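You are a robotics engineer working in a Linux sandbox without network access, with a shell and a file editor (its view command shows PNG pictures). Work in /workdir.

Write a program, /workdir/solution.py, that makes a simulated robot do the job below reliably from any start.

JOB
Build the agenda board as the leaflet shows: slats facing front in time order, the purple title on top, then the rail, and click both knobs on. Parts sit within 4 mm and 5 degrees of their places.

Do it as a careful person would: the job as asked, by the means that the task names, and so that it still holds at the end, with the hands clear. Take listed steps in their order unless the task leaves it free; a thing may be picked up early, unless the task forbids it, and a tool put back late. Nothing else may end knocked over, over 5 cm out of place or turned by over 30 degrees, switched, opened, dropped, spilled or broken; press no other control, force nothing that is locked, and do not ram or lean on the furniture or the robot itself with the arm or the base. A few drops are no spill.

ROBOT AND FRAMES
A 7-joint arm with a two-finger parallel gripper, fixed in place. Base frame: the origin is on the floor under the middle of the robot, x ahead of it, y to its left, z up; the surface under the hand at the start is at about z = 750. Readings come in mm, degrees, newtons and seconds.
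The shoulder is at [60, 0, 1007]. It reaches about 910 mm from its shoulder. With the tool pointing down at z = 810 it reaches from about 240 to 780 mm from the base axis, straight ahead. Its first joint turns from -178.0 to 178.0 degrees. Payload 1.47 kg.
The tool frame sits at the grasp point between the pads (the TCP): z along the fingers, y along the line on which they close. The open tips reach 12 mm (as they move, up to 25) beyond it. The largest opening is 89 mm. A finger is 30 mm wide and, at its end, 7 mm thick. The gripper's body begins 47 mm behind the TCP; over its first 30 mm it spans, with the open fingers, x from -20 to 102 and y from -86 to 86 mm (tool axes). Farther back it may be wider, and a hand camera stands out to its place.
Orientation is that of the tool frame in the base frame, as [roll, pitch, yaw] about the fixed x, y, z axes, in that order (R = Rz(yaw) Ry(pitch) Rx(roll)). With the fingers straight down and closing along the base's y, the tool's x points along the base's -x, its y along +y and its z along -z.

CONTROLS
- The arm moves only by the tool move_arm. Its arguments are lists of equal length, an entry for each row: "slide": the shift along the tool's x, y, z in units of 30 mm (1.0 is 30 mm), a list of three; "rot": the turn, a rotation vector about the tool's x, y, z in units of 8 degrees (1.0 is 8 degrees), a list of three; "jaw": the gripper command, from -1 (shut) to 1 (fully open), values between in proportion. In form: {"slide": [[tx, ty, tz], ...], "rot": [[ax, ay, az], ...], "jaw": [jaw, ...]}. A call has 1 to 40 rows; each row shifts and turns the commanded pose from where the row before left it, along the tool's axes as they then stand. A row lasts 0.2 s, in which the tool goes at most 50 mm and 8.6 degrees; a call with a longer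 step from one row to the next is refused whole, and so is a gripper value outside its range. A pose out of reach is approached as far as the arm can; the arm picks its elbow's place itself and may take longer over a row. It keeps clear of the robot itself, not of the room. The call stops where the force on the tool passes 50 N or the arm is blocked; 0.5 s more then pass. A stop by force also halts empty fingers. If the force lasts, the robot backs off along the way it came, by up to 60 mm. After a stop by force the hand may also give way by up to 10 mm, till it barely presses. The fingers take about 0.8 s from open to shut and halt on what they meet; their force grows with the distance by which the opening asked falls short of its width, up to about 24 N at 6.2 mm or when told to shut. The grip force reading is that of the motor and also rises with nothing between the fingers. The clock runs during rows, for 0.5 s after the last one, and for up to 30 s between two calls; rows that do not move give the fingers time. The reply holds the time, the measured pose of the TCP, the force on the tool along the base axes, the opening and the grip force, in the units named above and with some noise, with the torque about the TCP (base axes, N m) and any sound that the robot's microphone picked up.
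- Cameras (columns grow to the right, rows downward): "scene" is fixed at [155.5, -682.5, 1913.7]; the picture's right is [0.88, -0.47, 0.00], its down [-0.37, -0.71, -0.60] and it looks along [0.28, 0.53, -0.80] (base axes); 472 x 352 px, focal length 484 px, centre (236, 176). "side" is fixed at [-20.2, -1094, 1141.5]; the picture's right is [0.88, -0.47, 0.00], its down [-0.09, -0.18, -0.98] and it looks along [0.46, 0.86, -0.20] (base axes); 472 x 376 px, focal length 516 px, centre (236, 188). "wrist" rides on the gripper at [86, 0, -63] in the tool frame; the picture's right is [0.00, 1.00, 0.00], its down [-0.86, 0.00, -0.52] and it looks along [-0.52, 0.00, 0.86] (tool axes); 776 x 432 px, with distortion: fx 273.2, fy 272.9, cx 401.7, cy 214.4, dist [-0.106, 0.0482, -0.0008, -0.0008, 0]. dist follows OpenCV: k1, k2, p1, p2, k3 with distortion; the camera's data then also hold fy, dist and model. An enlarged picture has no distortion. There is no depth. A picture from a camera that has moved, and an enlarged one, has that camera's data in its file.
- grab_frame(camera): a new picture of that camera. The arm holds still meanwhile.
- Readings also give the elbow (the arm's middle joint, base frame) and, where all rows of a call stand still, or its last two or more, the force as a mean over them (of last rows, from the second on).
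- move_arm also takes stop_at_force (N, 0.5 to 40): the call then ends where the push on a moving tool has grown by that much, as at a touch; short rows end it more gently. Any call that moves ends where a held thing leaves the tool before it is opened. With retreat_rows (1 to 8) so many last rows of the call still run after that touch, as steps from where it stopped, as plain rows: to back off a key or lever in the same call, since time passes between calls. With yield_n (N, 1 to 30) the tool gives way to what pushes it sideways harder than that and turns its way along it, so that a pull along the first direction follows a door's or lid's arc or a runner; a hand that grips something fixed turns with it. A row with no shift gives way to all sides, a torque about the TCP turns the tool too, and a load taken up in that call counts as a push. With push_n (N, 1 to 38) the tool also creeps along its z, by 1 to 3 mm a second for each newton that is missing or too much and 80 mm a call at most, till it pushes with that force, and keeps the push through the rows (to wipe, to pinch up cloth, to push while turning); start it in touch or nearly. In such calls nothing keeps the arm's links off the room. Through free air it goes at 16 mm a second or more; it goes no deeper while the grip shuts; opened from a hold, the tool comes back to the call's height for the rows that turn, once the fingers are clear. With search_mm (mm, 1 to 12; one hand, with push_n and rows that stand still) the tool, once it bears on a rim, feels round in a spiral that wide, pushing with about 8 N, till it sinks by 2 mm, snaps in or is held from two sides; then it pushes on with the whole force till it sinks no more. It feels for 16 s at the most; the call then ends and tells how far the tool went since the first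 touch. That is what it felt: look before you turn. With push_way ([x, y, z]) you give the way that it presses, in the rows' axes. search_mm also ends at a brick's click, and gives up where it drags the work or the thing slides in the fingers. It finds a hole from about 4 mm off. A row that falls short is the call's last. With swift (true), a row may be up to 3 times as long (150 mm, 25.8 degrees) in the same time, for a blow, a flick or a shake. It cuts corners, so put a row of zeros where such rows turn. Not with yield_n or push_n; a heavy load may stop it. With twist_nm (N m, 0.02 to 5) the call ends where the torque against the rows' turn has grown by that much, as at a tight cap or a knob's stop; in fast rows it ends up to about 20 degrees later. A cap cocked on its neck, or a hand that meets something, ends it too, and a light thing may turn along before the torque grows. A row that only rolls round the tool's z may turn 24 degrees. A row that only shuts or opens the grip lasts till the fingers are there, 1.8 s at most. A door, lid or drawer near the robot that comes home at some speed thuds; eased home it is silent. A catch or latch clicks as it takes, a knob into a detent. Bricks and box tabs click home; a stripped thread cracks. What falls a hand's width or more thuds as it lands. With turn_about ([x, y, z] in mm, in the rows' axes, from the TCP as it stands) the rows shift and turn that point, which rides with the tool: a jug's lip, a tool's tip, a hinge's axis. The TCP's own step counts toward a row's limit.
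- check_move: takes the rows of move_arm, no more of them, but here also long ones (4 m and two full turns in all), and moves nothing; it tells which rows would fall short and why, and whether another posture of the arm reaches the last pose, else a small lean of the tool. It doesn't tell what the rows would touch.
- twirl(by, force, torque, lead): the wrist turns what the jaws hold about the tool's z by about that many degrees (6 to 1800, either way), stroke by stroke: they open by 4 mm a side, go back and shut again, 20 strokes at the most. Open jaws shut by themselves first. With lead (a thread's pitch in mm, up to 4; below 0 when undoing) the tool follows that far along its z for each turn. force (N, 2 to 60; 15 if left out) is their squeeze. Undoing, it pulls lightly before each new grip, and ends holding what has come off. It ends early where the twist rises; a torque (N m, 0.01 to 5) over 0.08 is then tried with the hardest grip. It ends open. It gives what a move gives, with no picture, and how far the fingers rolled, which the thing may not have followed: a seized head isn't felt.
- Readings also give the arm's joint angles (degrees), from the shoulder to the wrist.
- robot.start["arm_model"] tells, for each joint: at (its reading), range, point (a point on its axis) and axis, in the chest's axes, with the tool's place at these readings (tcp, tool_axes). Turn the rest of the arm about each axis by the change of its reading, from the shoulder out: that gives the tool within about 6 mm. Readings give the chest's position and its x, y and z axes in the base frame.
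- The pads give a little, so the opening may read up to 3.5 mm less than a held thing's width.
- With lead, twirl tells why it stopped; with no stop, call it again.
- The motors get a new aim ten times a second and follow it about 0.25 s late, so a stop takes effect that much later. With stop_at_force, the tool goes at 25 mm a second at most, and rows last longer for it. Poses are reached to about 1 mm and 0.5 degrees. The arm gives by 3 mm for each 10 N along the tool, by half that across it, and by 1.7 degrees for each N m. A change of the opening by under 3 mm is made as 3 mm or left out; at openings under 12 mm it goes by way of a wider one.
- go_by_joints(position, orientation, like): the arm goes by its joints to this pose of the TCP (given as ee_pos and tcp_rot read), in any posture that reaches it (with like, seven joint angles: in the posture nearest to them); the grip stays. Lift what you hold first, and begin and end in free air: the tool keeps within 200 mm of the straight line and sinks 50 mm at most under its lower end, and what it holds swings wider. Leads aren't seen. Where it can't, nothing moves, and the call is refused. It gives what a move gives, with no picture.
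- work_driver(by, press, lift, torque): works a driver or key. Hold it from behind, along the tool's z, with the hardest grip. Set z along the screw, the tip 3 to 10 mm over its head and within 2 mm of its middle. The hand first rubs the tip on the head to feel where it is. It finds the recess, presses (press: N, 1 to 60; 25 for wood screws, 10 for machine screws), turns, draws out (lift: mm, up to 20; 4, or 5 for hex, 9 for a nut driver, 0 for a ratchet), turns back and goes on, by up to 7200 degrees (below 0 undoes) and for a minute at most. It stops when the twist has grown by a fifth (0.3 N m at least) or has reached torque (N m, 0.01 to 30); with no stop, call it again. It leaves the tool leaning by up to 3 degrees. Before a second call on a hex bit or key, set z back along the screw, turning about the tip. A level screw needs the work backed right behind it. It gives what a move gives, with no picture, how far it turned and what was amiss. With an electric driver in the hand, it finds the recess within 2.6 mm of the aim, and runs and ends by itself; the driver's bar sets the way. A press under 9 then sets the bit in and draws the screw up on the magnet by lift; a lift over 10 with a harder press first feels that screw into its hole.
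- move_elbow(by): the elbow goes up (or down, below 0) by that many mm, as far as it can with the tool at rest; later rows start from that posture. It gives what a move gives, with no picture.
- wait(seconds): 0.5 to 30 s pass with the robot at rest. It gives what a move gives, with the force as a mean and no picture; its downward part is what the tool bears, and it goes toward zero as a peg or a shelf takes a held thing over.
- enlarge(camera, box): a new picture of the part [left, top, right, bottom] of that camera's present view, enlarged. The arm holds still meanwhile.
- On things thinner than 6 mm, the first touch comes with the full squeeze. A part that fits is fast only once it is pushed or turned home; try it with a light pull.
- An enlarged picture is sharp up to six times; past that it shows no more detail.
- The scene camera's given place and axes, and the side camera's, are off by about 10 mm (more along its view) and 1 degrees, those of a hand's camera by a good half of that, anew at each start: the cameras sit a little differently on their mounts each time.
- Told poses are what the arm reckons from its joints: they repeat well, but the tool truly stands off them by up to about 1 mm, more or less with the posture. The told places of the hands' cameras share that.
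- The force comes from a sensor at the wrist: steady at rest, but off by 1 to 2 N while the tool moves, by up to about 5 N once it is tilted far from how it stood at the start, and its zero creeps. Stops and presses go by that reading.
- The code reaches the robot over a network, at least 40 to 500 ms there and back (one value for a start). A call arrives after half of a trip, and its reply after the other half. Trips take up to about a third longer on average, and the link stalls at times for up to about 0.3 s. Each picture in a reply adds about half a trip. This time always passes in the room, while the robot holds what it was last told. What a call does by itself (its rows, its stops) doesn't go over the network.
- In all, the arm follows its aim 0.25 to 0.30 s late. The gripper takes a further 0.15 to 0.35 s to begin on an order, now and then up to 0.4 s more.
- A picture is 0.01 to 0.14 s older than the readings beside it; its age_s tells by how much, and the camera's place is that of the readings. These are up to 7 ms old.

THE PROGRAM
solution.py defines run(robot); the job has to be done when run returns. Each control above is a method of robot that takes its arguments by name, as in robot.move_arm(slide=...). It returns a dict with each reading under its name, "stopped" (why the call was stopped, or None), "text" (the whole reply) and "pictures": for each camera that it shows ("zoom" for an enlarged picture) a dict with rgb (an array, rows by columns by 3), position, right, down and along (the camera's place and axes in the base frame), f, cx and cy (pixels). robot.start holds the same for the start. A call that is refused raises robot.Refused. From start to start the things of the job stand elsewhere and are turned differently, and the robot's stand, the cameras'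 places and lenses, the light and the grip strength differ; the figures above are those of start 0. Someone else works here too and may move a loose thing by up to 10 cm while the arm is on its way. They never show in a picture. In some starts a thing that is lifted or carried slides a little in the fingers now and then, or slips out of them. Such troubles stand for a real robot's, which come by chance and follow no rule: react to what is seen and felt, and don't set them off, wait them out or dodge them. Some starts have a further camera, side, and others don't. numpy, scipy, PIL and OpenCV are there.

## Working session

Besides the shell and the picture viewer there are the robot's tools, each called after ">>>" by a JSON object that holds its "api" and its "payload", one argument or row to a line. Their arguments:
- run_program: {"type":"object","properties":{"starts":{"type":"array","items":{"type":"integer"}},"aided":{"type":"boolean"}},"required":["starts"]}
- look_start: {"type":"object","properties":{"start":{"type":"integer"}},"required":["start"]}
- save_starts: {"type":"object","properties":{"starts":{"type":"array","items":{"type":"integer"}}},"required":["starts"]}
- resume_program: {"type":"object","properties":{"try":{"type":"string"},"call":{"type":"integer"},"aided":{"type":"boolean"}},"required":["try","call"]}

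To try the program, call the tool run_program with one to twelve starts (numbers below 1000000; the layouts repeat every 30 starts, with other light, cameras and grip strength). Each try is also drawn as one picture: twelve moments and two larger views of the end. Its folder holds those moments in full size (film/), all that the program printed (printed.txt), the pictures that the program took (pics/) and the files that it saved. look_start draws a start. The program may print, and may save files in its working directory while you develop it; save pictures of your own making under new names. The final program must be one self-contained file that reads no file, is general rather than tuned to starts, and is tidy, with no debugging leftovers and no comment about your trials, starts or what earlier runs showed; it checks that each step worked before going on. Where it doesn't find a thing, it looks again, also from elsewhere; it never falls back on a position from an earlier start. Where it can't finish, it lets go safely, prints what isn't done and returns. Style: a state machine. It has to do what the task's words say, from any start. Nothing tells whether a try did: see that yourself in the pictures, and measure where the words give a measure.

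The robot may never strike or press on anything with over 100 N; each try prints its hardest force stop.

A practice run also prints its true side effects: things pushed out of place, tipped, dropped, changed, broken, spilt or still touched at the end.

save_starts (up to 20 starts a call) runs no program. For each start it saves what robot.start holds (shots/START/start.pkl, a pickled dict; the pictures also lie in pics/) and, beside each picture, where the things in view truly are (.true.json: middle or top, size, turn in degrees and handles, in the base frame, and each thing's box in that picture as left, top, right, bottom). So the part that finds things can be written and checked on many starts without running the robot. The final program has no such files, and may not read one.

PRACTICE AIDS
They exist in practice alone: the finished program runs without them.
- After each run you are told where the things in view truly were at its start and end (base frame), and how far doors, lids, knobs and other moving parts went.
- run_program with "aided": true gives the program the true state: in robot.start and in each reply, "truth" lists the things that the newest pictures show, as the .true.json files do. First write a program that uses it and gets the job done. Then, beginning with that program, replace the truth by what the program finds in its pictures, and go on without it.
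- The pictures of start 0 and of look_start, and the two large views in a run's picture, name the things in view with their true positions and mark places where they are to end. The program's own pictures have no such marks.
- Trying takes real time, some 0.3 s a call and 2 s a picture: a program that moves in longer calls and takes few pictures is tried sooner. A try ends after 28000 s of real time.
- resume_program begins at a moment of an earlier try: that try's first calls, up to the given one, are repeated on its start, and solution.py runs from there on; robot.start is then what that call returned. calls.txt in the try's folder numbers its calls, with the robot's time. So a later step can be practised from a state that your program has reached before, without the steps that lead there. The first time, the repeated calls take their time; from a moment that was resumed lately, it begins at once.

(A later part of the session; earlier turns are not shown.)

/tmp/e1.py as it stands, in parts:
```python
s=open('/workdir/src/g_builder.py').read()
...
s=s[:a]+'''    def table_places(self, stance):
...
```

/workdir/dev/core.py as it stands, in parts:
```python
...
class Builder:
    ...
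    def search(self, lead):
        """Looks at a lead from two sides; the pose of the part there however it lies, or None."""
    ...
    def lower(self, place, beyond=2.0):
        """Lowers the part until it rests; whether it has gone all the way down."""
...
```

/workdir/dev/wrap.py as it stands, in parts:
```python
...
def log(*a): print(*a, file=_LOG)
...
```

```bash
cd /workdir/dev; cat > sm.py <<'E'
# compact story of a run: sm.py run [from-regex] [max lines]
import sys,re
txt=open(f'/workdir/runs/{sys.argv[1]}/log.txt').read().split('\n')
if len(sys.argv)>2: txt=txt[next(i for i,l in enumerate(txt) if re.search(sys.argv[2],l)):]
out=[];cur='';best=None;tr=None
def flush():
    global best,tr,cur
    if best: cur+=f' {best[1]}={best[0]:.2f}@{best[2]}'
    if tr: cur+=f' T{tr}'
    best=tr=None
for l in txt:
    if l.startswith('=='):
        flush(); s=l.split()[1]
        if s in('FIND','SURVEY') and len(cur)>60: out.append(cur); cur=''
        if s not in('RECOVER','PLAN'): cur+=' '+s[:4].lower()
    m=re.match(r'  (L\d+)_(\w+) sup ([\d.]+) .* at \[(.*?)\] r\[(.*?)\]',l)
    if m and (not best or float(m[3])>best[0]) and cur.split()[-1]=='find':
        from scipy.spatial.transform import Rotation as R; import numpy as np
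        p=[round(float(x)) for x in m[4].split()]; r=R.from_euler('xyz',[float(x) for x in m[5].split()],degrees=True).as_matrix()
        best=(float(m[3]),m[1],f'{p[0]},{p[1]},{p[2]} t{np.degrees(np.arccos(np.clip(r[2,2],-1,1))):.0f}')
    m=re.match(r'\s+truth (.*) \((.*)\) (\S+) (\S+)',l)
    if m and ('knob' in m[1] or len(sys.argv)>4) and cur.split()[-1:] in(['find'],['surv']): tr=f"({m[2].replace('.0','').replace(' ','')}) t{m[4]}"
    if l.startswith('!!'): flush(); cur+=' !'+l[11:].split(' ',1)[1][:34]+'!'
    if l.startswith(('DROPPED','OUTCOME')): flush(); cur+=' '+' '.join(l.split()[:2])
    if '??' in l: cur+=' '+l.strip()[:70]
out.append(cur); print('\n'.join(out[:int(sys.argv[3]) if len(sys.argv)>3 else 99]))
E
for s in 0 3 6 7; do echo "--- $s"; python sm.py 024_start$s DROPPED $([ $s = 0 ] && echo 3 || echo 16) | cut -c1-200 | awk '!s[$0]++'; done
```

```text
--- 0
 DROPPED 1 ?? text joints allow a turn about the tool's z of: [100.0, -250.0] ?? text joints allow a turn about the tool's z of: [110.0, -240.0]
 surv ?? text joints allow a turn about the tool's z of: [110.0, -240.0] ?? text joints allow a turn about the tool's z of: [170.0, -210.0] ?? text taken ?? text joints allow a turn about the tool's z
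 find ?? text joints allow a turn about the tool's z of: [120.0, -220.0] ?? text 4.76 times; it has an f, cx and cy of its own ?? text joints allow a turn about the tool's z of: [190.0, -170.0] ?? tex
--- 3
 DROPPED 1 ?? text joints allow a turn about the tool's z of: [240.0, -110.0] ?? text joints allow a turn about the tool's z of: [230.0, -110.0]
 surv ?? text joints allow a turn about the tool's z of: [230.0, -110.0] ?? text joints allow a turn about the tool's z of: [170.0, -180.0] ?? text taken ?? text joints allow a turn about the tool's z
 find ?? text joints allow a turn about the tool's z of: [70.0, -230.0] ?? text 4.36 times; it has an f, cx and cy of its own ?? text joints allow a turn about the tool's z of: [170.0, -180.0] ?? text
 find ?? text joints allow a turn about the tool's z of: [320.0, -30.0] ?? text joints allow a turn about the tool's z of: [70.0, -270.0] ?? text out of reach, approached as far as the arm can: row 1 
 find ?? text joints allow a turn about the tool's z of: [170.0, -180.0] ?? text joints allow a turn about the tool's z of: [140.0, -220.0] ?? text 4.33 times; it has an f, cx and cy of its own ?? tex
 find ?? text joints allow a turn about the tool's z of: [30.0, -320.0] ?? text joints allow a turn about the tool's z of: [170.0, -180.0] ?? text 5.94 times; it has an f, cx and cy of its own ?? text
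 surv ?? text joints allow a turn about the tool's z of: [290.0, -130.0] ?? text joints allow a turn about the tool's z of: [350.0, -30.0] ?? text out of reach, approached as far as the arm can: row 1
 find ?? text joints allow a turn about the tool's z of: [340.0, -40.0] ?? text out of reach, approached as far as the arm can: row 1 ?? text joints allow a turn about the tool's z of: [170.0, -230.0]
 find ?? text joints allow a turn about the tool's z of: [230.0, -120.0] ?? text joints allow a turn about the tool's z of: [10.0, -220.0] ?? text 4.76 times; it has an f, cx and cy of its own ?? text
 find ?? text joints allow a turn about the tool's z of: [180.0, -220.0] ?? text joints allow a turn about the tool's z of: [250.0, -250.0] ?? text 4.71 times; it has an f, cx and cy of its own ?? tex
 surv ?? text joints allow a turn about the tool's z of: [160.0, -230.0] ?? text joints allow a turn about the tool's z of: [220.0, -220.0] ?? text taken ?? text joints allow a turn about the tool's z
 find ?? text joints allow a turn about the tool's z of: [100.0, -220.0] ?? text 5.21 times; it has an f, cx and cy of its own ?? text joints allow a turn about the tool's z of: [180.0, -190.0] ?? tex
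 find ?? text joints allow a turn about the tool's z of: [340.0, -10.0] ?? text joints allow a turn about the tool's z of: [230.0, 0.0] ?? text out of reach, approached as far as the arm can: row 1 ??
 find ?? text joints allow a turn about the tool's z of: [320.0, -80.0] ?? text joints allow a turn about the tool's z of: [230.0, -30.0] ?? text out of reach, approached as far as the arm can: row 1 
 find ?? text joints allow a turn about the tool's z of: [320.0, -120.0] ?? text out of reach, approached as far as the arm can: row 13 (row 13 ?? text joints allow a turn about the tool's z of: [0.0,
 find ?? text out of reach, approached as far as the arm can: row 1 (row 1:  ?? text joints allow a turn about the tool's z of: [0.0, 0.0] ?? text out of reach, approached as far as the arm can: row 1
--- 6
 DROPPED 1 ?? text joints allow a turn about the tool's z of: [120.0, -230.0] ?? text joints allow a turn about the tool's z of: [120.0, -230.0]
 surv ?? text joints allow a turn about the tool's z of: [120.0, -230.0] ?? text joints allow a turn about the tool's z of: [170.0, -180.0] ?? text taken ?? text joints allow a turn about the tool's z
 find ?? text joints allow a turn about the tool's z of: [50.0, -260.0] ?? text 4.59 times; it has an f, cx and cy of its own ?? text joints allow a turn about the tool's z of: [170.0, -170.0] ?? text
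 find ?? text joints allow a turn about the tool's z of: [220.0, -30.0] ?? text out of reach, approached as far as the arm can: row 1 ?? text joints allow a turn about the tool's z of: [180.0, -230.0]
 find ?? text joints allow a turn about the tool's z of: [20.0, -330.0] ?? text joints allow a turn about the tool's z of: [170.0, -200.0] ?? text 5.96 times; it has an f, cx and cy of its own ?? text
 surv ?? text joints allow a turn about the tool's z of: [130.0, -230.0] ?? text joints allow a turn about the tool's z of: [210.0, -170.0] ?? text taken ?? text joints allow a turn about the tool's z
 find ?? text joints allow a turn about the tool's z of: [50.0, -220.0] ?? text 4.45 times; it has an f, cx and cy of its own ?? text joints allow a turn about the tool's z of: [190.0, -180.0] ?? text
 find ?? text joints allow a turn about the tool's z of: [270.0, -170.0] ?? text joints allow a turn about the tool's z of: [170.0, -170.0] ?? text 5.05 times; it has an f, cx and cy of its own ?? tex
 find ?? text joints allow a turn about the tool's z of: [160.0, -240.0] ?? text out of reach, approached as far as the arm can: row 1 ?? text joints allow a turn about the tool's z of: [180.0, -230.0
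 surv ?? text joints allow a turn about the tool's z of: [270.0, -170.0] ?? text joints allow a turn about the tool's z of: [220.0, -220.0] ?? text taken ?? text joints allow a turn about the tool's z
 find ?? text joints allow a turn about the tool's z of: [0.0, -230.0] ?? text out of reach, approached as far as the arm can: row 1 ?? text 5.57 times; it has an f, cx and cy of its own ?? text joint
 find ?? text joints allow a turn about the tool's z of: [210.0, -140.0] ?? text joints allow a turn about the tool's z of: [160.0, -240.0] ?? text 4.44 times; it has an f, cx and cy of its own ?? tex
 surv ?? text joints allow a turn about the tool's z of: [170.0, -180.0] ?? text taken ?? text joints allow a turn about the tool's z of: [100.0, -240.0] ?? text taken ?? text joints allow a turn abou
 find ?? text joints allow a turn about the tool's z of: [130.0, -240.0] ?? text out of reach, approached as far as the arm can: row 1 ?? text 4.44 times; it has an f, cx and cy of its own ?? text joi
 surv ?? text joints allow a turn about the tool's z of: [170.0, -210.0] ?? text taken ?? text joints allow a turn about the tool's z of: [220.0, -220.0] ?? text out of reach, approached as far as the
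 find ?? text joints allow a turn about the tool's z of: [140.0, -240.0] ?? text out of reach, approached as far as the arm can: row 1 ?? text 4.39 times; it has an f, cx and cy of its own ?? text joi
--- 7
 DROPPED 1 ?? text joints allow a turn about the tool's z of: [80.0, -260.0] ?? text joints allow a turn about the tool's z of: [80.0, -260.0]
 surv ?? text joints allow a turn about the tool's z of: [80.0, -260.0] ?? text joints allow a turn about the tool's z of: [170.0, -210.0] ?? text taken ?? text joints allow a turn about the tool's z 
 find ?? text joints allow a turn about the tool's z of: [160.0, -230.0] ?? text 4.75 times; it has an f, cx and cy of its own ?? text joints allow a turn about the tool's z of: [180.0, -170.0] ?? tex
 find ?? text joints allow a turn about the tool's z of: [310.0, -120.0] ?? text joints allow a turn about the tool's z of: [40.0, -220.0] ?? text out of reach, approached as far as the arm can: row 1
 surv ?? text joints allow a turn about the tool's z of: [280.0, -140.0] ?? text joints allow a turn about the tool's z of: [180.0, -180.0] ?? text taken ?? text joints allow a turn about the tool's z
 find ?? text joints allow a turn about the tool's z of: [10.0, -290.0] ?? text out of reach, approached as far as the arm can: row 1 ?? text 5.13 times; it has an f, cx and cy of its own ?? text join
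 find ?? text joints allow a turn about the tool's z of: [130.0, -260.0] ?? text joints allow a turn about the tool's z of: [170.0, -170.0] ?? text 5.95 times; it has an f, cx and cy of its own ?? tex
 find ?? text joints allow a turn about the tool's z of: [170.0, -220.0] ?? text out of reach, approached as far as the arm can: row 1 ?? text joints allow a turn about the tool's z of: [170.0, -220.0
```

```bash
cd /workdir; ls; ls dev src; wc -l src/*; cat dev/wrap.py; cat dev/sm.py; cat dev/build.sh
```

```text
dev
pics
runs
shots
solution.py
src
start0
tmp
dev:
base.py
build.sh
cams.py
core.py
dry.sh
ed.py
exp1.py
exp2.py
exp3.py
fk.py
inject.py
layouts.py
lg.sh
m1.py
m2.py
meas.py
mont.py
ov.py
raw.py
reach.py
rp.py
scan.py
slips.py
sm.py
summ.py
t1.py
t10.py
t11.py
t12.py
t13.py
t14.py
t15.py
t16.py
t17.py
t18.py
t19.py
t2.py
t20.py
t21.py
t22.py
t23.py
t24.py
t3.py
t30.py
t31.py
t32.py
t4.py
t5.py
t6.py
t7.py
t8.py
t9.py
tile.py
wrap.py
x1.py
zoom.py

src:
a_geometry.py
b_vision.py
c_survey.py
d_motion.py
e_arm.py
f_grasps.py
g_builder.py
  281 src/a_geometry.py
  272 src/b_vision.py
  117 src/c_survey.py
  173 src/d_motion.py
  153 src/e_arm.py
  180 src/f_grasps.py
  812 src/g_builder.py
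 1988 total


# ======================= dev instrumentation =======================
import pickle as _pk, time as _time, traceback as _tb
np.set_printoptions(precision=2, suppress=True, linewidth=200)
_LOG = open('log.txt', 'w', buffering=1)
_N = dict(call=0, loc=0, pic=0, t=0.0, t0=_time.time())
def log(*a): print(*a, file=_LOG)
def _fmt(T): return f'{T[:3,3]} r{Rotation.from_matrix(T[:3,:3]).as_euler("xyz",degrees=True)}'
_SH = {id(v): k for k, v in globals().items() if isinstance(v, Shape)}
def overlay(pic, shape, frames, others=()):
    im = pic.rgb[:, :, ::-1].copy()
    for fr, col in frames:
        s = Sight(pic, shape, fr, others)
        for u, v in pic.project(mapped(inv(pic.camera) @ fr, s.points)) if len(s.points) else ():
            cv2.circle(im, (int(u * 16), int(v * 16)), 14, col, -1, cv2.LINE_AA, 4)
    return im
def _dump(pic):
    d = dict(pic.__dict__); d.pop('tones'); d['rgb'] = cv2.imencode('.png', pic.rgb)[1]; return d
_locate = locate
def locate(pictures, shape, guess, span, sigma, others=(), pivot=None, tones=None):
    t = _time.time(); at, sup = _locate(pictures, shape, guess, span, sigma, others, pivot, tones)
    _N['loc'] += 1; n = f"L{_N['loc']:03d}_{_SH.get(id(shape))}"
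    P = pivot if pivot is not None else guess @ pose(shape.middle); d = inv(P) @ at @ inv(guess) @ P
    log(f'  {n} sup {sup:.2f} d {d[:3,3]} r {turn_of(d)} at {_fmt(at)} {_time.time()-t:.1f}s')
    cv2.imwrite(n + '.jpg', overlay(pictures[0], shape, [(guess, (0, 0, 255)), (at, (0, 255, 0))], others))
    _pk.dump(dict(pics=[_dump(p) for p in pictures], shape=_SH.get(id(shape)), guess=guess, span=span, sigma=sigma, others=others, pivot=pivot,
                  tones=tones is not None, name=_B.step.name if _B.step else None, white=_B.plan_view.colour, at=at, sup=sup), open(n + '.pkl', 'wb'))
    return at, sup
_calibrate = calibrate
def calibrate(*a):
    r = _calibrate(*a); log('  calib', r[0][:3, 3], turn_of(r[0]), _fmt(r[1]), round(r[2], 2)); return r
_con = Sight.contrast
def _con2(*a):
    r = _con(*a); log('  contrast', round(float(r), 2)); return r
Sight.contrast = _con2
_pc = print_contrast
def print_contrast(*a):
    r = _pc(*a); log('  print', round(float(r), 3)); return r
_spot = Survey.spot
def _spot2(self, *a, **k):
    t = _time.time(); r = _spot(self, *a, **k); log('  spot', a[0], ' '.join(f'({p[0,3]:.0f},{p[1,3]:.0f},{bearing(p[:3,0]):.0f})' for p in r[:5]), f'{_time.time()-t:.1f}s'); return r
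Survey.spot = _spot2
_route = plan_route
def plan_route(*a, **k):
    t = _time.time(); r = _route(*a, **k)
    log('  route', None if r is None else [l[-1][:3, 3].round() for l in r], f'{_time.time()-t:.1f}s'); return r
class _Proxy:
    def __init__(s, r): s._r = r; s.start = r.start; s.Refused = r.Refused
    def __getattr__(s, n):
        f = getattr(s._r, n)
        def g(**k):
            r = f(**k); _N['call'] += 1
            for ln in r['text'].split('\n'):
                if ':' not in ln[:22] and ln.strip() and 'stopped' not in ln: log('   ?? text', ln[:150])
            if 'ee_pos' in r:
                _N['t'] = r['time']
                log(f"   #{_N['call']} {r['time']} {n[:4]}{len(k.get('slide',()))} {k.get('stop_at_force','')} {r['ee_pos']} {r['tcp_rot']} F{r['contact_force']} w{r['width']} j{[round(j) for j in r['joint angles']]} e{[round(j) for j in r['elbow']]} {r.get('heard','')} {(r['stopped'] or '')[:70]}")
            else:
                p = list(r['pictures'].values())[0]; log(f"   #{_N['call']} {n} {k.get('box','')} {p['rgb'].shape} f{p['f']}")
            for t in (r.get('truth') or ()) if _N.get('truth', 1) else ():
                key = (t['name'], tuple(t['centre']), t.get('yaw'), t.get('tilt'))
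                if key not in _SEEN and any(w in t['name'] for w in ('slat', 'post', 'rail', 'knob', 'plinth')): _SEEN.add(key); log('     truth', *key)
            return r
        return g
_SEEN = set()
for _s in State:
    if hasattr(Builder, _s.name.lower()):
        def _w(f, nm):
            def g(self):
                log(f"== {nm} {self.step.name if self.step else ''} call {_N['call']} real {_time.time()-_N['t0']:.0f}")
                try: r = f(self)
                except Trouble as e: log('!! TROUBLE', nm, e); raise
                if nm == 'SURVEY': _pk.dump([_dump(p) for p in self.plan_view.pictures], open(f'survey{self.surveys}.pkl', 'wb'))
                if nm == 'STUDY': _pk.dump((self.arm.mount, self.plinth, self.plan_view.colour), open('study.pkl', 'wb'))
                if nm == 'PLAN' and self.move: log('  grasp', _fmt(self.move.grasp.frame), 'lean', self.move.grasp.lean, 'direct', self.move.direct)
                return r
            return g
        setattr(Builder, _s.name.lower(), _w(getattr(Builder, _s.name.lower()), _s.name))
def run(robot):
    global _B
    _B = Builder(_Proxy(robot))
    try: _B.run()
    except Exception: log(_tb.format_exc()); print(_tb.format_exc()[-600:])
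    log('END real', round(_time.time() - _N['t0']), 'sim', _N['t'])
# compact story of a run: sm.py run [from-regex] [max lines]
import sys,re
txt=open(f'/workdir/runs/{sys.argv[1]}/log.txt').read().split('\n')
if len(sys.argv)>2: txt=txt[next(i for i,l in enumerate(txt) if re.search(sys.argv[2],l)):]
out=[];cur='';best=None;tr=None
def flush():
    global best,tr,cur
    if best: cur+=f' {best[1]}={best[0]:.2f}@{best[2]}'
    if tr: cur+=f' T{tr}'
    best=tr=None
for l in txt:
    if l.startswith('=='):
        flush(); s=l.split()[1]
        if s in('FIND','SURVEY') and len(cur)>60: out.append(cur); cur=''
        if s not in('RECOVER','PLAN'): cur+=' '+s[:4].lower()
    m=re.match(r'  (L\d+)_(\w+) sup ([\d.]+) .* at \[(.*?)\] r\[(.*?)\]',l)
    if m and (not best or float(m[3])>best[0]) and cur.split()[-1]=='find':
        from scipy.spatial.transform import Rotation as R; import numpy as np
        p=[round(float(x)) for x in m[4].split()]; r=R.from_euler('xyz',[float(x) for x in m[5].split()],degrees=True).as_matrix()
        best=(float(m[3]),m[1],f'{p[0]},{p[1]},{p[2]} t{np.degrees(np.arccos(np.clip(r[2,2],-1,1))):.0f}')
    m=re.match(r'\s+truth (.*) \((.*)\) (\S+) (\S+)',l)
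    if m and ('knob' in m[1] or len(sys.argv)>4) and cur.split()[-1:] in(['find'],['surv']): tr=f"({m[2].replace('.0','').replace(' ','')}) t{m[4]}"
    if l.startswith('!!'): flush(); cur+=' !'+l[11:].split(' ',1)[1][:34]+'!'
    if l.startswith(('DROPPED','OUTCOME')): flush(); cur+=' '+' '.join(l.split()[:2])
    if '??' in l: cur+=' '+l.strip()[:70]
out.append(cur); print('\n'.join(out[:int(sys.argv[3]) if len(sys.argv)>3 else 99]))
#!/bin/bash
cd /workdir; cat src/*.py > dev/core.py
if [ "$1" = final ]; then cp dev/core.py solution.py; elif [ "$1" != core ]; then (cat dev/core.py dev/wrap.py; for f in "$@"; do cat dev/$f.py; done) > solution.py; fi
```

```bash
cd /workdir; cat src/g_builder.py
```

```text
# ------------------------------------------------------------------------------- builder

class State(enum.Enum):
    SURVEY = enum.auto()
    STUDY = enum.auto()
    FIND = enum.auto()
    PLAN = enum.auto()
    DRAG = enum.auto()
    PICK = enum.auto()
    GAUGE = enum.auto()
    CARRY = enum.auto()
    INSERT = enum.auto()
    RELEASE = enum.auto()
    CHECK = enum.auto()
    SET_DOWN = enum.auto()
    RECOVER = enum.auto()
    FINISH = enum.auto()
    DONE = enum.auto()


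@dataclass(eq=False)
class Step:
    name: str
    seat: np.ndarray        # where the part belongs, in the plinth's frame
    done: bool = False

    @property
    def rise(self):
        """The height above the seat from which the part is put in."""
        top = PLINTH_HEIGHT if self.name == "post" else POST_TOP + PIN_HEIGHT
        return top + 9 - self.seat[2, 3]


@dataclass(eq=False)
class Move:
    """One part's way in one grasp."""
    grasp: Grasp
    source: np.ndarray
    direct: bool            # false where the part is only set down to be grasped anew
    clutter: np.ndarray     # boxes for what stands around the source
    place: np.ndarray = None


def leaflet_steps(plinth):
    """The steps in the leaflet's order; of two like parts the farther one comes first."""
    seats = sorted(POST_SEATS, key=lambda seat: -norm((plinth @ seat)[:3, 3] - SHOULDER))
    return [*[Step("post", seat) for seat in seats],
            *[Step(name, level(z=PLINTH_HEIGHT + k * SLAT_HEIGHT)) for k, name in enumerate(SLAT_HUES)],
            Step("rail", level(z=POST_TOP)),
            *[Step("knob", seat @ level(PIN_X, 0, POST_HEIGHT + RAIL_HEIGHT)) for seat in seats]]


TABLE_BOX = box((0, 1400), (-1000, 1000), (TABLE - 100, TABLE - 4))
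LOW_THINGS = raised(TABLE_BOX, 34)
EYE_HEIGHT, SURVEY_HEIGHT, FARTHEST = 1135.0, 1260.0, 900.0
SURVEY_EYES = [((470, -210), (470, 290)), ((560, -330), (400, 30), (560, 400)),
               ((620, -100), (380, -300), (620, 220), (330, 420))]
STUDY_VIEWS = [((0, -190), 40), ((150, 0), -100), ((0, 190), -40), ((-150, 0), 100)]
NEUTRAL = aimed((450, 50, 1150), 0, 20)
PATIENCE = 10


class Builder:
    """The state machine. Each state is a method that returns the next state."""

    def __init__(self, robot):
        self.arm = Arm(robot)
        self.steps = leaflet_steps(np.eye(4))
        self.plan_view = self.plinth = None
        self.plinth_seen = False
        self.table_edge = np.inf
        self.leads = {name: [] for name in KINDS}      # where parts are thought to be
        self.loose = {name: [] for name in KINDS}      # measured poses of parts yet to be used
        self.left_at = {}                              # where the hand last let go of a part
        self.astray = set()                            # parts that may lie anywhere, in any way
        self.move = None
        self.held = None                               # the part's pose in the tool frame
        self.clear_height = 0.0                        # where the last descent began
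        self.spread = np.zeros(2)                      # how the posts' tops stand apart beyond plan
        self.surveys = self.setbacks = 0
        self.troubled = None
        self.failures = []                             # tool poses of this step's failed grasps

    def run(self):
        state = State.SURVEY
        while state is not State.DONE:
            try:
                state = getattr(self, state.name.lower())()
            except (Trouble, self.arm.robot.Refused) as trouble:
                print(f"{state.name}: {trouble}")
                self.troubled, self.setbacks = state, self.setbacks + 1
                state = State.RECOVER if self.setbacks < PATIENCE + 3 else State.FINISH

    # What is known

    @property
    def step(self):
        return next((step for step in self.steps if not step.done), None)

    @property
    def kind(self):
        return KINDS[self.step.name]

    @property
    def seat(self):
        return self.plinth @ self.step.seat

    @property
    def front(self):
        return bearing(-self.plinth[:3, 1])

    def offset(self, at):
        """How far the corners of the step's part at that pose are from where they belong."""
        corners = self.kind.shape.corners
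        return min(norm(mapped(at @ level(yaw=turn) - self.seat, corners), axis=1).max()
                   for turn in self.kind.symmetries)

    def needed(self, name):
        return sum(step.name == name and not step.done for step in self.steps)

    def built(self, plinth):
        """The boxes of the parts that are in place."""
        return np.concatenate([NOTHING, *[plinth @ step.seat @ KINDS[step.name].shape.boxes
                                          for step in self.steps if step.done]])

    def things(self, besides=None):
        """The boxes of the board and of the free posts, but for the part at `besides`."""
        if self.plinth is None:
            return NOTHING
        standing = [(KINDS[step.name].shape, self.plinth @ step.seat) for step in self.steps if step.done]
        free = self.needed("post") - (self.held is not None)
        standing += [(POST, at) for at in (self.loose["post"] + self.leads["post"])[:max(free, 0)]]
        return np.concatenate([self.plinth @ PLINTH.boxes, *[
            at @ shape.boxes for shape, at in standing
            if besides is None or difference(at, besides)[0] > 6]])

    def obstacles(self, floor=TABLE_BOX, besides=None):
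        wall = box((0, 1400), (min(self.table_edge + 15, 1000), 1400), (0, 2000))
        return np.concatenate([[floor, wall], self.things(besides)])

    def travel(self, goal):
        load = NOTHING if self.held is None else self.held @ self.kind.shape.boxes
        clutter = NOTHING if self.move is None else self.move.clutter
        self.arm.travel(goal, np.concatenate([self.obstacles(LOW_THINGS), clutter]), load)

    # Looking

    def view(self, eye, target, turn=0.0):
        """The tool pose for that view, moved away from the wall where it comes too near."""
        tool = self.arm.overlook(eye, target, turn)
        body = body_boxes(tool[None], finger_boxes(FULL_OPENING))[0]
        leftmost = (body[:, 1, 3] + np.abs(body[:, 1, :3]).sum(axis=1)).max()
        return level(y=min(0.0, self.table_edge - 15 - leftmost)) @ tool

    def look_at(self, shape, at, margin, way, slant=1.0):
        """A close picture of the shape from a place with a free view, if possible toward `way`."""
        points, middle = mapped(at, shape.points[::5]), mapped(at, shape.middle)
        distance = slant * (120 if shape is SLAT else 80)
        eyes = [middle + distance * toward(way + turn) + (EYE_HEIGHT - middle[2]) * UP
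                for turn in (0, 35, -35, 70, -70, 110, -110)]
        others = self.things(besides=at)
        hidden = [behind(others, eye, points).mean() + 0.04 * k for k, eye in enumerate(eyes)]
        self.arm.set_opening(FULL_OPENING)
        self.travel(self.view(eyes[np.argmin(hidden)], middle))
        return self.arm.close_picture(mapped(at, shape.corners), margin)

    def tones_of(self, look):
        """The function that makes things of that look stand out in a picture, if there is one."""
        if look in ("dark", *SLAT_HUES):
            return lambda picture: look_of(picture.rgb, self.plan_view.colour, look)
        return None

    def coloured(self, picture, at, others):
        """Whether the step's part at that pose stands out by its colour, if it is a slat."""
        return self.kind is not SLATS or Sight(picture, SLAT, at, others).contrast(
            inv(picture.camera) @ at, self.tones_of(self.step.name)(picture)) > 0.3

    def measure(self, picture, guess, span=(4, 4, 3), turns=(0,)):
        """The exact pose of the step's part near `guess`; None if it doesn't show."""
        kind, others = self.kind, self.things(besides=guess)
        along, sideways, spin = np.minimum(span, kind.doubt)
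        at, support = max((locate([picture], kind.shape, guess @ level(yaw=turn),
                                  (along, sideways, 0, 0, 0, spin), (along, sideways, 0.7, 0.2, 0.2, spin),
                                  others, kind.shape.centre(guess), self.tones_of(self.step.name))
                           for turn in turns), key=lambda result: result[1])
        return at if support > kind.proof and self.coloured(picture, at, others) else None

    def examine(self, lead):
        """Looks closely at a lead; the exact pose of the part there, or None."""
        kind = self.kind
        if kind is not SLATS:
            picture = self.look_at(kind.shape, lead, 35, azimuth(lead[:3, 3]) + 180)
            return self.measure(picture, lead, kind.doubt, (0, 180) if kind is POSTS else (0,))
        first = None
        for _ in range(2):
            picture = self.look_at(SLAT, lead, 45, bearing(-lead[:3, 1]))
            at = self.measure(picture, lead, kind.doubt)
            if at is None:
                break
            if lettering([picture], at) > 0:
                return at
            first, lead = at if first is None else first, at @ level(yaw=180)
        return first

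    def search(self, lead):
        """Looks at a lead from two sides; the pose of the part there however it lies, or None."""
        kind, shape, tones = self.kind, self.kind.shape, self.tones_of(self.step.name)
        centre = shape.centre(lead)
        board = np.concatenate([self.plinth @ PLINTH.boxes, self.built(self.plinth)])
        pictures = [self.look_at(shape, lead, 50, bearing(side * centre[:3, 1]), 2.8 if kind is KNOBS else 1)
                    for side in (1, -1)]
        ground = raised(centre, shape.heights(lead)[0] - centre[2, 3])
        guesses = [(lead, np.minimum(kind.stances[0][1], 4)),
                   *[(ground @ stance, sigma) for stance, sigma in kind.stances]]
        best, least = None, kind.proof + 0.1
        for at, sigma in guesses:
            if difference(shape.centre(at), centre)[0] < 30:
                for span in (np.multiply(sigma, (1, 1, 1, 0, 1, 1)), np.minimum(sigma, (3, 3, 3, 20, 2, 2))):
                    at, support = locate(pictures, shape, at, span, sigma, board, shape.centre(at), tones)
                if support > least and any(picture.covered(mapped(at, shape.points), board).mean() < 0.5
                                           and self.coloured(picture, at, board) for picture in pictures):
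                    best, least = at, support
        return self.right_way_round(best, pictures) if kind is SLATS and best is not None else best

    def right_way_round(self, at, pictures):
        """Of the four poses in which a slat fills the same space, the one that agrees best with
        its print and with the way its ends pointed before."""
        before = self.left_at.get(self.step.name, np.zeros((4, 4)))[:3, 0]
        ways = [at @ pose(SLAT.middle, turn) @ pose(-SLAT.middle) for turn in (np.zeros(3), *180 * np.eye(3))]
        return max(ways, key=lambda way: 4 * lettering(pictures, way) + way[:3, 0] @ before + 0.3 * way[2, 2])

    def measure_spread(self):
        """Measures the posts' tops, which may lean apart by more than the rail's holes allow."""
        picture = self.look_at(SLAT, raised(self.plinth, POST_TOP - SLAT_HEIGHT), 17, self.front)
        posts = [self.plinth @ seat for seat in POST_SEATS]
        fits = [locate([picture], POST, post, (4, 4, 0, 0, 0, 0), (3, 3, 0, 0.1, 0.1, 0.5),
                       self.things(besides=post), raised(post, POST_HEIGHT)) for post in posts]
        if min(support for _, support in fits) > 0.5:
            right, left = [mapped(at - post, (0, 0, POST_HEIGHT)) for (at, _), post in zip(fits, posts)]
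            self.spread = (right - left) @ self.plinth[:3, :2]

    # The part in the hand

    def between_pads(self):
        """The tool's frame without the grasp's tilt: x along the part, toward the camera."""
        return self.arm.tool @ pitched(-self.move.grasp.tilt)

    def in_front(self, at, depth=np.inf):
        """Points of the step's part at that pose on the camera's side of the fingers, from the
        farthest one to `depth` mm nearer."""
        points = mapped(inv(self.between_pads()) @ at, self.kind.shape.points)
        points = points[points[:, 0] > min(-14, points[:, 0].max() - 14)]
        reach = norm(points, axis=1)
        return mapped(self.between_pads(), points[reach > reach.max() - depth])

    def measure_held(self, also=np.zeros((0, 3)), others=()):
        """Measures how the part sits in the hand: snugly as before, slid and tipped, or as the
        grasp was planned. Returns the picture of its far end, which takes in the points `also`."""
        arm, kind, name = self.arm, self.kind, self.step.name
        expected, pivot = arm.tool @ self.held, self.between_pads()
        pictures = [arm.close_picture(np.vstack([self.in_front(expected, 26), also]), 7)]
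        if kind in (POSTS, RAILS):
            pictures.append(arm.close_picture(self.in_front(expected), 10))

        def fit(guess, span, sigma):
            return locate(pictures, kind.shape, guess, span, sigma, others, pivot, self.tones_of(name))

        forward, sink, tip = kind.play
        snug = (1.2, 1.2, 0, 0, min(tip, 1.2), 0), (1, 1, forward / 10, 0.2, tip / 6, 0.3)
        at, support = fit(expected, *snug)
        unmoved = difference(at @ inv(expected) @ pivot, pivot)[0] < 1.9
        if support < 0.8 or not unmoved:
            rival = max(fit(expected, (forward, 1.2, sink, 0, tip, 0), (forward / 2, 1, 8, 0.2, tip / 2, 0.3)),
                        fit(arm.tool @ inv(self.move.grasp.frame), *snug), key=lambda result: result[1])
            if rival[1] > support + 0.12 * unmoved:
                at, support = rival
        if support < 0.45:
            raise Trouble(f"the {name} doesn't show in the hand")
        self.held = inv(arm.tool) @ at
        return pictures[0]

    def barely_held(self):
        """Whether the part has slid so far that the fingers have little left of it."""
        grip = self.move.grasp
        return (grip.stance @ (inv(self.held) - grip.frame))[2, 3] > max(grip.hover - 23, 4)

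    def slipped_out(self):
        return self.held is not None and self.arm.width < self.move.grasp.width / 2 - 1

    def underside(self):
        return mapped(self.arm.tool @ self.held, self.kind.shape.corners)[:, 2].min()

    def keep_height(self, underside):
        """Rises by as much as the held part has sunk below that height."""
        sunk = underside - self.underside()
        if sunk > 3:
            self.arm.rise_to(self.arm.aim[2, 3] + sunk)

    # Finding the things

    def survey(self):
        """Takes wide pictures of the whole table, from other places each time."""
        pictures = []
        self.arm.set_opening(FULL_OPENING)
        for x, y in SURVEY_EYES[self.surveys % len(SURVEY_EYES)]:
            view = self.view(np.array([x, y, SURVEY_HEIGHT]), np.array([x + 110.0, y, TABLE]))
            if self.surveys or pictures:
                self.travel(view)
< truncated lines 311-523 >
...urce = self.measure(arm.close_picture(self.in_front(move.source), 10), move.source)
        if source is None:
            raise Trouble(f"the {name} is no longer there")
        move.source, goal = source, grip.tipped(source) @ grip.frame
        unhindered = arm.slide(withdrawn(goal, grip.hover - 2), goal, step=5, stop_at_force=4)
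        if not unhindered or difference(arm.tool, goal)[0] > 7:
            raise Trouble(f"the hand did not get to the {name}")
        if grip.feel and not arm.slide(raised(goal, -grip.feel), step=1.5, stop_at_force=3):
            arm.slide(raised(arm.aim, 1.5))
        arm.set_opening(0)
        if not grip.width - 3.5 < arm.width < grip.width + 1.5:
            raise Trouble(f"the fingers missed the {name}")
        error = inv(arm.tool) @ goal
        self.held = pose(error[:3, 3] * (1, 0, 1), turn_of(error) * (0, 1, 0)) @ inv(grip.frame)
        self.loose[name] = [at for at in self.loose[name] if difference(at, source)[0] > 12]
        if not arm.slide(raised(arm.aim, lift), step=5, stop_at_force=12) and not self.slipped_out():
            self.lower(source, beyond=0)
            self.let_go(source)
            raise Trouble(f"the {name} did not come free")
        return State.GAUGE

    def gauge(self):
        """Looks at the part in the hand, and lifts it further if it has slid down."""
        if self.slipped_out():
            raise Trouble(f"the {self.step.name} slipped out")
        underside = self.underside()
        self.measure_held()
        self.keep_height(underside)
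        return State.CARRY if self.move.direct and not self.barely_held() else State.SET_DOWN

    def carry(self):
        """Takes the part to just above its place, a little aside so that the place shows."""
        move, grip = self.move, self.move.grasp
        if max(difference(inv(self.held), grip.frame)) > 4:
            grip = replace(grip, frame=inv(self.held))
        move.place, cost = self.placing(grip)
        if cost == np.inf:
            move.direct = False
            return State.SET_DOWN
        goal = raised(move.place, self.step.rise) @ inv(self.held)
        heading, (forward, sideways, up) = heading_of(goal), self.kind.peek
        sideways *= np.sign(toward(heading + 90) @ (SHOULDER - goal[:3, 3]))
        shift = forward * toward(heading) + sideways * toward(heading + 90) + up * UP
        self.travel(within_reach(pose(shift) @ goal))
        self.clear_height = goal[2, 3]
        return State.INSERT

    def align(self):
        """Measures the held part and its place in one picture; returns the place."""
        arm, place, underside = self.arm, self.move.place, self.underside()
        ahead = place[:3, 3] + 20 * toward(heading_of(arm.tool))
        post = min((self.plinth @ seat for seat in POST_SEATS), key=lambda at: norm(at[:2, 3] - ahead[:2]))
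        points = mapped(post, box_corners((-12, 12), (-9, 9), (POST_HEIGHT, POST.high[2])))
        landmarks = [(POST, post, 5)]
        if self.kind is POSTS:
            points = mapped(place, box_corners((-30, 30), (-56, 56), (12,)))
            landmarks = [(PLINTH, self.plinth, 5)]
        elif self.kind is RAILS:
            midway = np.sign((inv(self.plinth) @ post)[0, 3]) * -self.spread / 2
            skew = np.degrees(self.spread[1] / (2 * HOLE_X))
            place = self.plinth @ level(*midway, 0, skew) @ inv(self.plinth) @ place
        elif self.kind is KNOBS:
            landmarks = [(RAIL, raised(self.plinth, POST_TOP), 5), (POST, post, 1.2)]
        picture = self.measure_held(points)
        if self.barely_held():
            raise Trouble(f"the {self.step.name} has slid in the fingers")
        middle, shift = points.mean(axis=0), np.eye(4)
        for shape, anchor, span in landmarks:
            others = [*arm.tool @ self.held @ self.kind.shape.boxes,
                      *shift @ (NOTHING if shape is PLINTH else self.things(besides=anchor))]
            at, support = locate([picture], shape, shift @ anchor, (span, span, 0, 0, 0, 0),
                                 (span, span, span / 7, 0.1, 0.1, span / 10), others, shift @ level(*middle))
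            if support > 0.45:
                shift = pose(mapped(at @ inv(anchor), middle) - middle)
            elif shape is landmarks[0][0]:
                self.plinth_seen = self.troubled is not State.INSERT
                raise Trouble("the board doesn't show where it was")
        self.keep_height(underside)
        return shift @ place

    def insert(self):
        """Puts the part into its place."""
        place = self.align()
        seated = self.thread_slat(place) if self.kind is SLATS else self.feel_in(place)
        if not seated:
            raise Trouble(f"the {self.step.name} stopped short of its place")
        if self.kind is KNOBS:
            self.click()
        return State.RELEASE

    def approach(self, *goals):
        if not self.arm.slide(*goals, step=5, stop_at_force=4):
            raise Trouble(f"the {self.step.name} was stopped above its place")

    def feel_in(self, place):
        """Lowers the part; if it stops on a rim, tries again a little to each side."""
        arm, above = self.arm, raised(place, self.step.rise - 5) @ inv(self.held)
        self.approach(raised(above, 5), above)
        arm.settle(above, self.held[:3, 3])
        above, aside = arm.aim, 2.2 if self.kind is KNOBS else 1.4
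        for turn in (0, 180, 90, 270):
            if self.lower(place):
                return True
            if above[2, 3] - arm.tool[2, 3] > 11:
                return False
            arm.slide(above, pose(aside * toward(heading_of(above) + turn)) @ above, step=5)
        return self.lower(place)

    def thread_slat(self, place):
        """Dips the end below the camera into its groove, pushes it home there to make room,
        then lets the other end in and lowers the slat."""
        arm = self.arm
        side = np.sign(place[:3, 0] @ toward(heading_of(arm.tool)))
        corner = level(side * SLAT.high[0])
        mouth = raised(place, POST_TOP + TABLE - place[2, 3]) @ corner
        start, dipped, home, flat, threaded = [
            mouth @ level(side * forward, 0, height) @ pitched(side * pitch) @ inv(self.held @ corner)
            for forward, height, pitch in ((-3, 4, 8), (-3, -6, 8), (0, -6, 8), (0.7, -9, 0), (0, -13, 0))]

        def glide(origin, *goals):
            return arm.slide(*arm.aim @ inv(origin) @ goals, step=2, stop_at_force=3.5)

        self.approach(start)
        arm.settle(start, (self.held @ corner)[:3, 3])
        if not glide(start, dipped):
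            return False
        glide(dipped, home)
        return glide(home, flat, threaded) and self.lower(place)

    def lower(self, place, beyond=2.0):
        """Lowers the part until it rests; whether it has gone all the way down."""
        arm, seated = self.arm, (place @ inv(self.held))[2, 3]
        for force, allowed in ((5, 2.5), (9, 7)):
            arm.slide(raised(arm.aim, seated - arm.tool[2, 3] - beyond), step=5, stop_at_force=force)
            if self.slipped_out():
                raise Trouble(f"the {self.step.name} slipped out")
            if arm.tool[2, 3] - seated < allowed:
                return True
        return False

    def click(self):
        """Presses the knob home, harder if no click is heard."""
        arm = self.arm
        arm.sounds = ""
        for force in (19, 32):
            if arm.slide(raised(arm.aim, -force - 3), step=2, stop_at_force=force):
                arm.slide(raised(arm.aim, arm.tool[2, 3] - arm.aim[2, 3]), step=4)
            if "snap" in arm.sounds:
                return
        raise Trouble("the knob did not click")

    def let_go(self, at, height=0.0):
        """Opens the fingers and takes them clear of the part, which is then thought to be at
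        `at`, and up to that height at least."""
        arm, grip, name = self.arm, self.move.grasp, self.step.name
        arm.set_opening(grip.opening)
        self.held, self.left_at[name] = None, at
        self.leads[name].insert(0, at)
        arm.leave(max(height, arm.aim[2, 3] + grip.hover, self.kind.shape.heights(at)[1] + 38))

    def release(self):
        """Lets go, once a picture shows that the part has not tipped in the fingers."""
        arm = self.arm
        if self.kind in (POSTS, RAILS):
            self.measure_held(others=self.things())
            if (arm.tool @ self.held)[2, 2] < np.cos(np.radians(3.5 if self.kind is POSTS else 2.0)):
                raise Trouble(f"the {self.step.name} has tipped on its way in")
        self.let_go(self.move.place, arm.aim[2, 3] + self.step.rise)
        return State.CHECK

    def check(self):
        """Looks at the board from the front: the part has to show in its place."""
        name = self.step.name
        sightings = (self.measure(self.look_at(self.kind.shape, self.seat, 15, self.front + turn), self.seat)
                     for turn in (0, 45, -45))
        at = next((at for at in sightings if at is not None), None)
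        if at is None or (self.kind is not KNOBS and self.offset(at) > 4):
            self.astray.add(name)
            raise Trouble(f"the {name} doesn't show in its place")
        self.leads[name].pop(0)
        return self.next_step()

    def next_step(self):
        self.left_at.pop(self.step.name, None)
        self.step.done = True
        self.setbacks, self.troubled, self.failures = 0, None, []
        return State.FINISH if self.step is None else State.FIND

    # Grasping anew

    def table_places(self, stance):
        """Poses of the held part in that stance on bare spots of the table, each with a cost."""
        grounds = np.array([level(x, y, TABLE, yaw) for x in range(380, 621, 40)
                            for y in range(-360, 361, 40) for yaw in range(0, 360, 30)])
        cube = box_corners((-1, 1), (-1, 1), (-1, 1))
        points = mapped(stance, np.vstack([self.kind.shape.points[::12],
                                           *[mapped(part, cube) for part in inv(self.held) @ HAND_BODY]]))
        outlines = np.array([mapped(ground, points[points[:, 2] < 45]) for ground in grounds])
        return [(200 / room + difference(ground, self.plinth)[0] / 300, ground @ stance)
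                for ground, room in zip(grounds, self.plan_view.clearance(outlines).min(axis=1)) if room > 25]

    def best_resting_place(self):
        """The place from which the held part is best grasped anew: on the table, or for a slat
        flat on the posts' tops, where the fingers get at its faces."""
        kind, held_by = self.kind, replace(self.move.grasp, frame=inv(self.held))
        obstacles, prospects = self.obstacles(), self.prospects()
        groups = [(self.table_places(stance), [prospect for prospect in prospects
                                               if np.allclose(prospect[1].stance, stance)])
                  for stance in np.unique([held_by.onto, held_by.stance], axis=0)]
        if kind is SLATS:
            groups.append(([(8.0, self.plinth @ level(0, 0, POST_TOP, yaw) @ stance)
                            for yaw in (0, 180) for stance in FLAT_SLATS], prospects))
        best, least = None, np.inf
        for places, onward in sorted(groups, key=lambda group: group[1][0][0]):
            for cost, place in sorted(places, key=lambda option: option[0]):
                if cost + onward[0][0] + 2.5 > least:
                    break
                place, strained = easiest(kind, replace(held_by, stance=place), place, kind.lift + 15, obstacles)
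                if strained < np.inf:
                    further, move = self.best_move(place, onward, least=least - cost - strained)
                    if move is not None:
                        best, least = place, cost + strained + further
        if best is None:
            raise Trouble(f"there is no place to lay the {self.step.name} down")
        return best

    def set_down(self):
        """Lays the part down to grasp it anew, or puts it back if it is still over where it was."""
        arm, place = self.arm, self.move.source
        beside_board = self.offset(place) > 60
        still_there = norm((arm.tool @ self.held - place)[:2, 3]) < 8 and (
            self.move.direct or self.barely_held())
        if not (beside_board and still_there):
            if not (beside_board and self.kind is RAILS):
                place = self.best_resting_place()
            self.travel(raised(place, self.kind.lift + 15) @ inv(self.held))
            with contextlib.suppress(Trouble):
                self.gauge()
        self.clear_height = arm.aim[2, 3]
        self.approach(raised(place, self.kind.lift) @ inv(self.held))
        if not self.lower(place, beyond=8):
            raise Trouble(f"the {self.step.name} can't be set down there")
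        self.let_go(place)
        self.setbacks += 1
        return self.next_try()

    # When something goes wrong

    def next_try(self, survey=False):
        if self.setbacks > PATIENCE:
            return State.FINISH
        name = self.step.name
        if survey or not (self.plinth_seen and self.leads[name] + self.loose[name]):
            return State.SURVEY
        self.leads[name][:0], self.loose[name] = self.loose[name], []
        return State.FIND

    def recover(self):
        """Draws the hand back and takes the step up again where that makes sense."""
        arm, move = self.arm, self.move
        if self.slipped_out():
            at_board = self.troubled in (State.INSERT, State.RELEASE)
            below = raised(arm.tool @ self.held, TABLE - self.underside())
            self.astray.add(self.step.name)
            self.let_go(move.place if at_board else below, self.clear_height)
            return State.CHECK if at_board and self.kind is not KNOBS else self.next_try(survey=True)
        if self.troubled in (State.PICK, State.GAUGE):
            self.failures.append(move.source @ move.grasp.frame)
        if self.held is None:
            arm.set_opening(max(arm.opening, 0 if move is None else move.grasp.opening))
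            arm.leave(self.clear_height)
            return self.next_try()
        arm.rise_to(self.clear_height)
        worth_retrying = self.plinth_seen and self.troubled is not State.GAUGE and self.setbacks % 3
        return State.GAUGE if worth_retrying else State.SET_DOWN

    def finish(self):
        """Leaves the hand empty and clear, and tells what is not done."""
        arm, missing = self.arm, [step.name for step in self.steps if not step.done]
        print("Not done: " + ", ".join(missing) if missing else "The agenda board is built.")
        with contextlib.suppress(arm.robot.Refused):
            if self.held is not None:
                arm.slide(raised(arm.aim, TABLE - self.underside()), step=5, stop_at_force=5)
                self.let_go(arm.tool @ self.held)
            arm.rise_to(TABLE + POST_TOP + 80)
        return State.DONE


def run(robot):
    Builder(robot).run()
```

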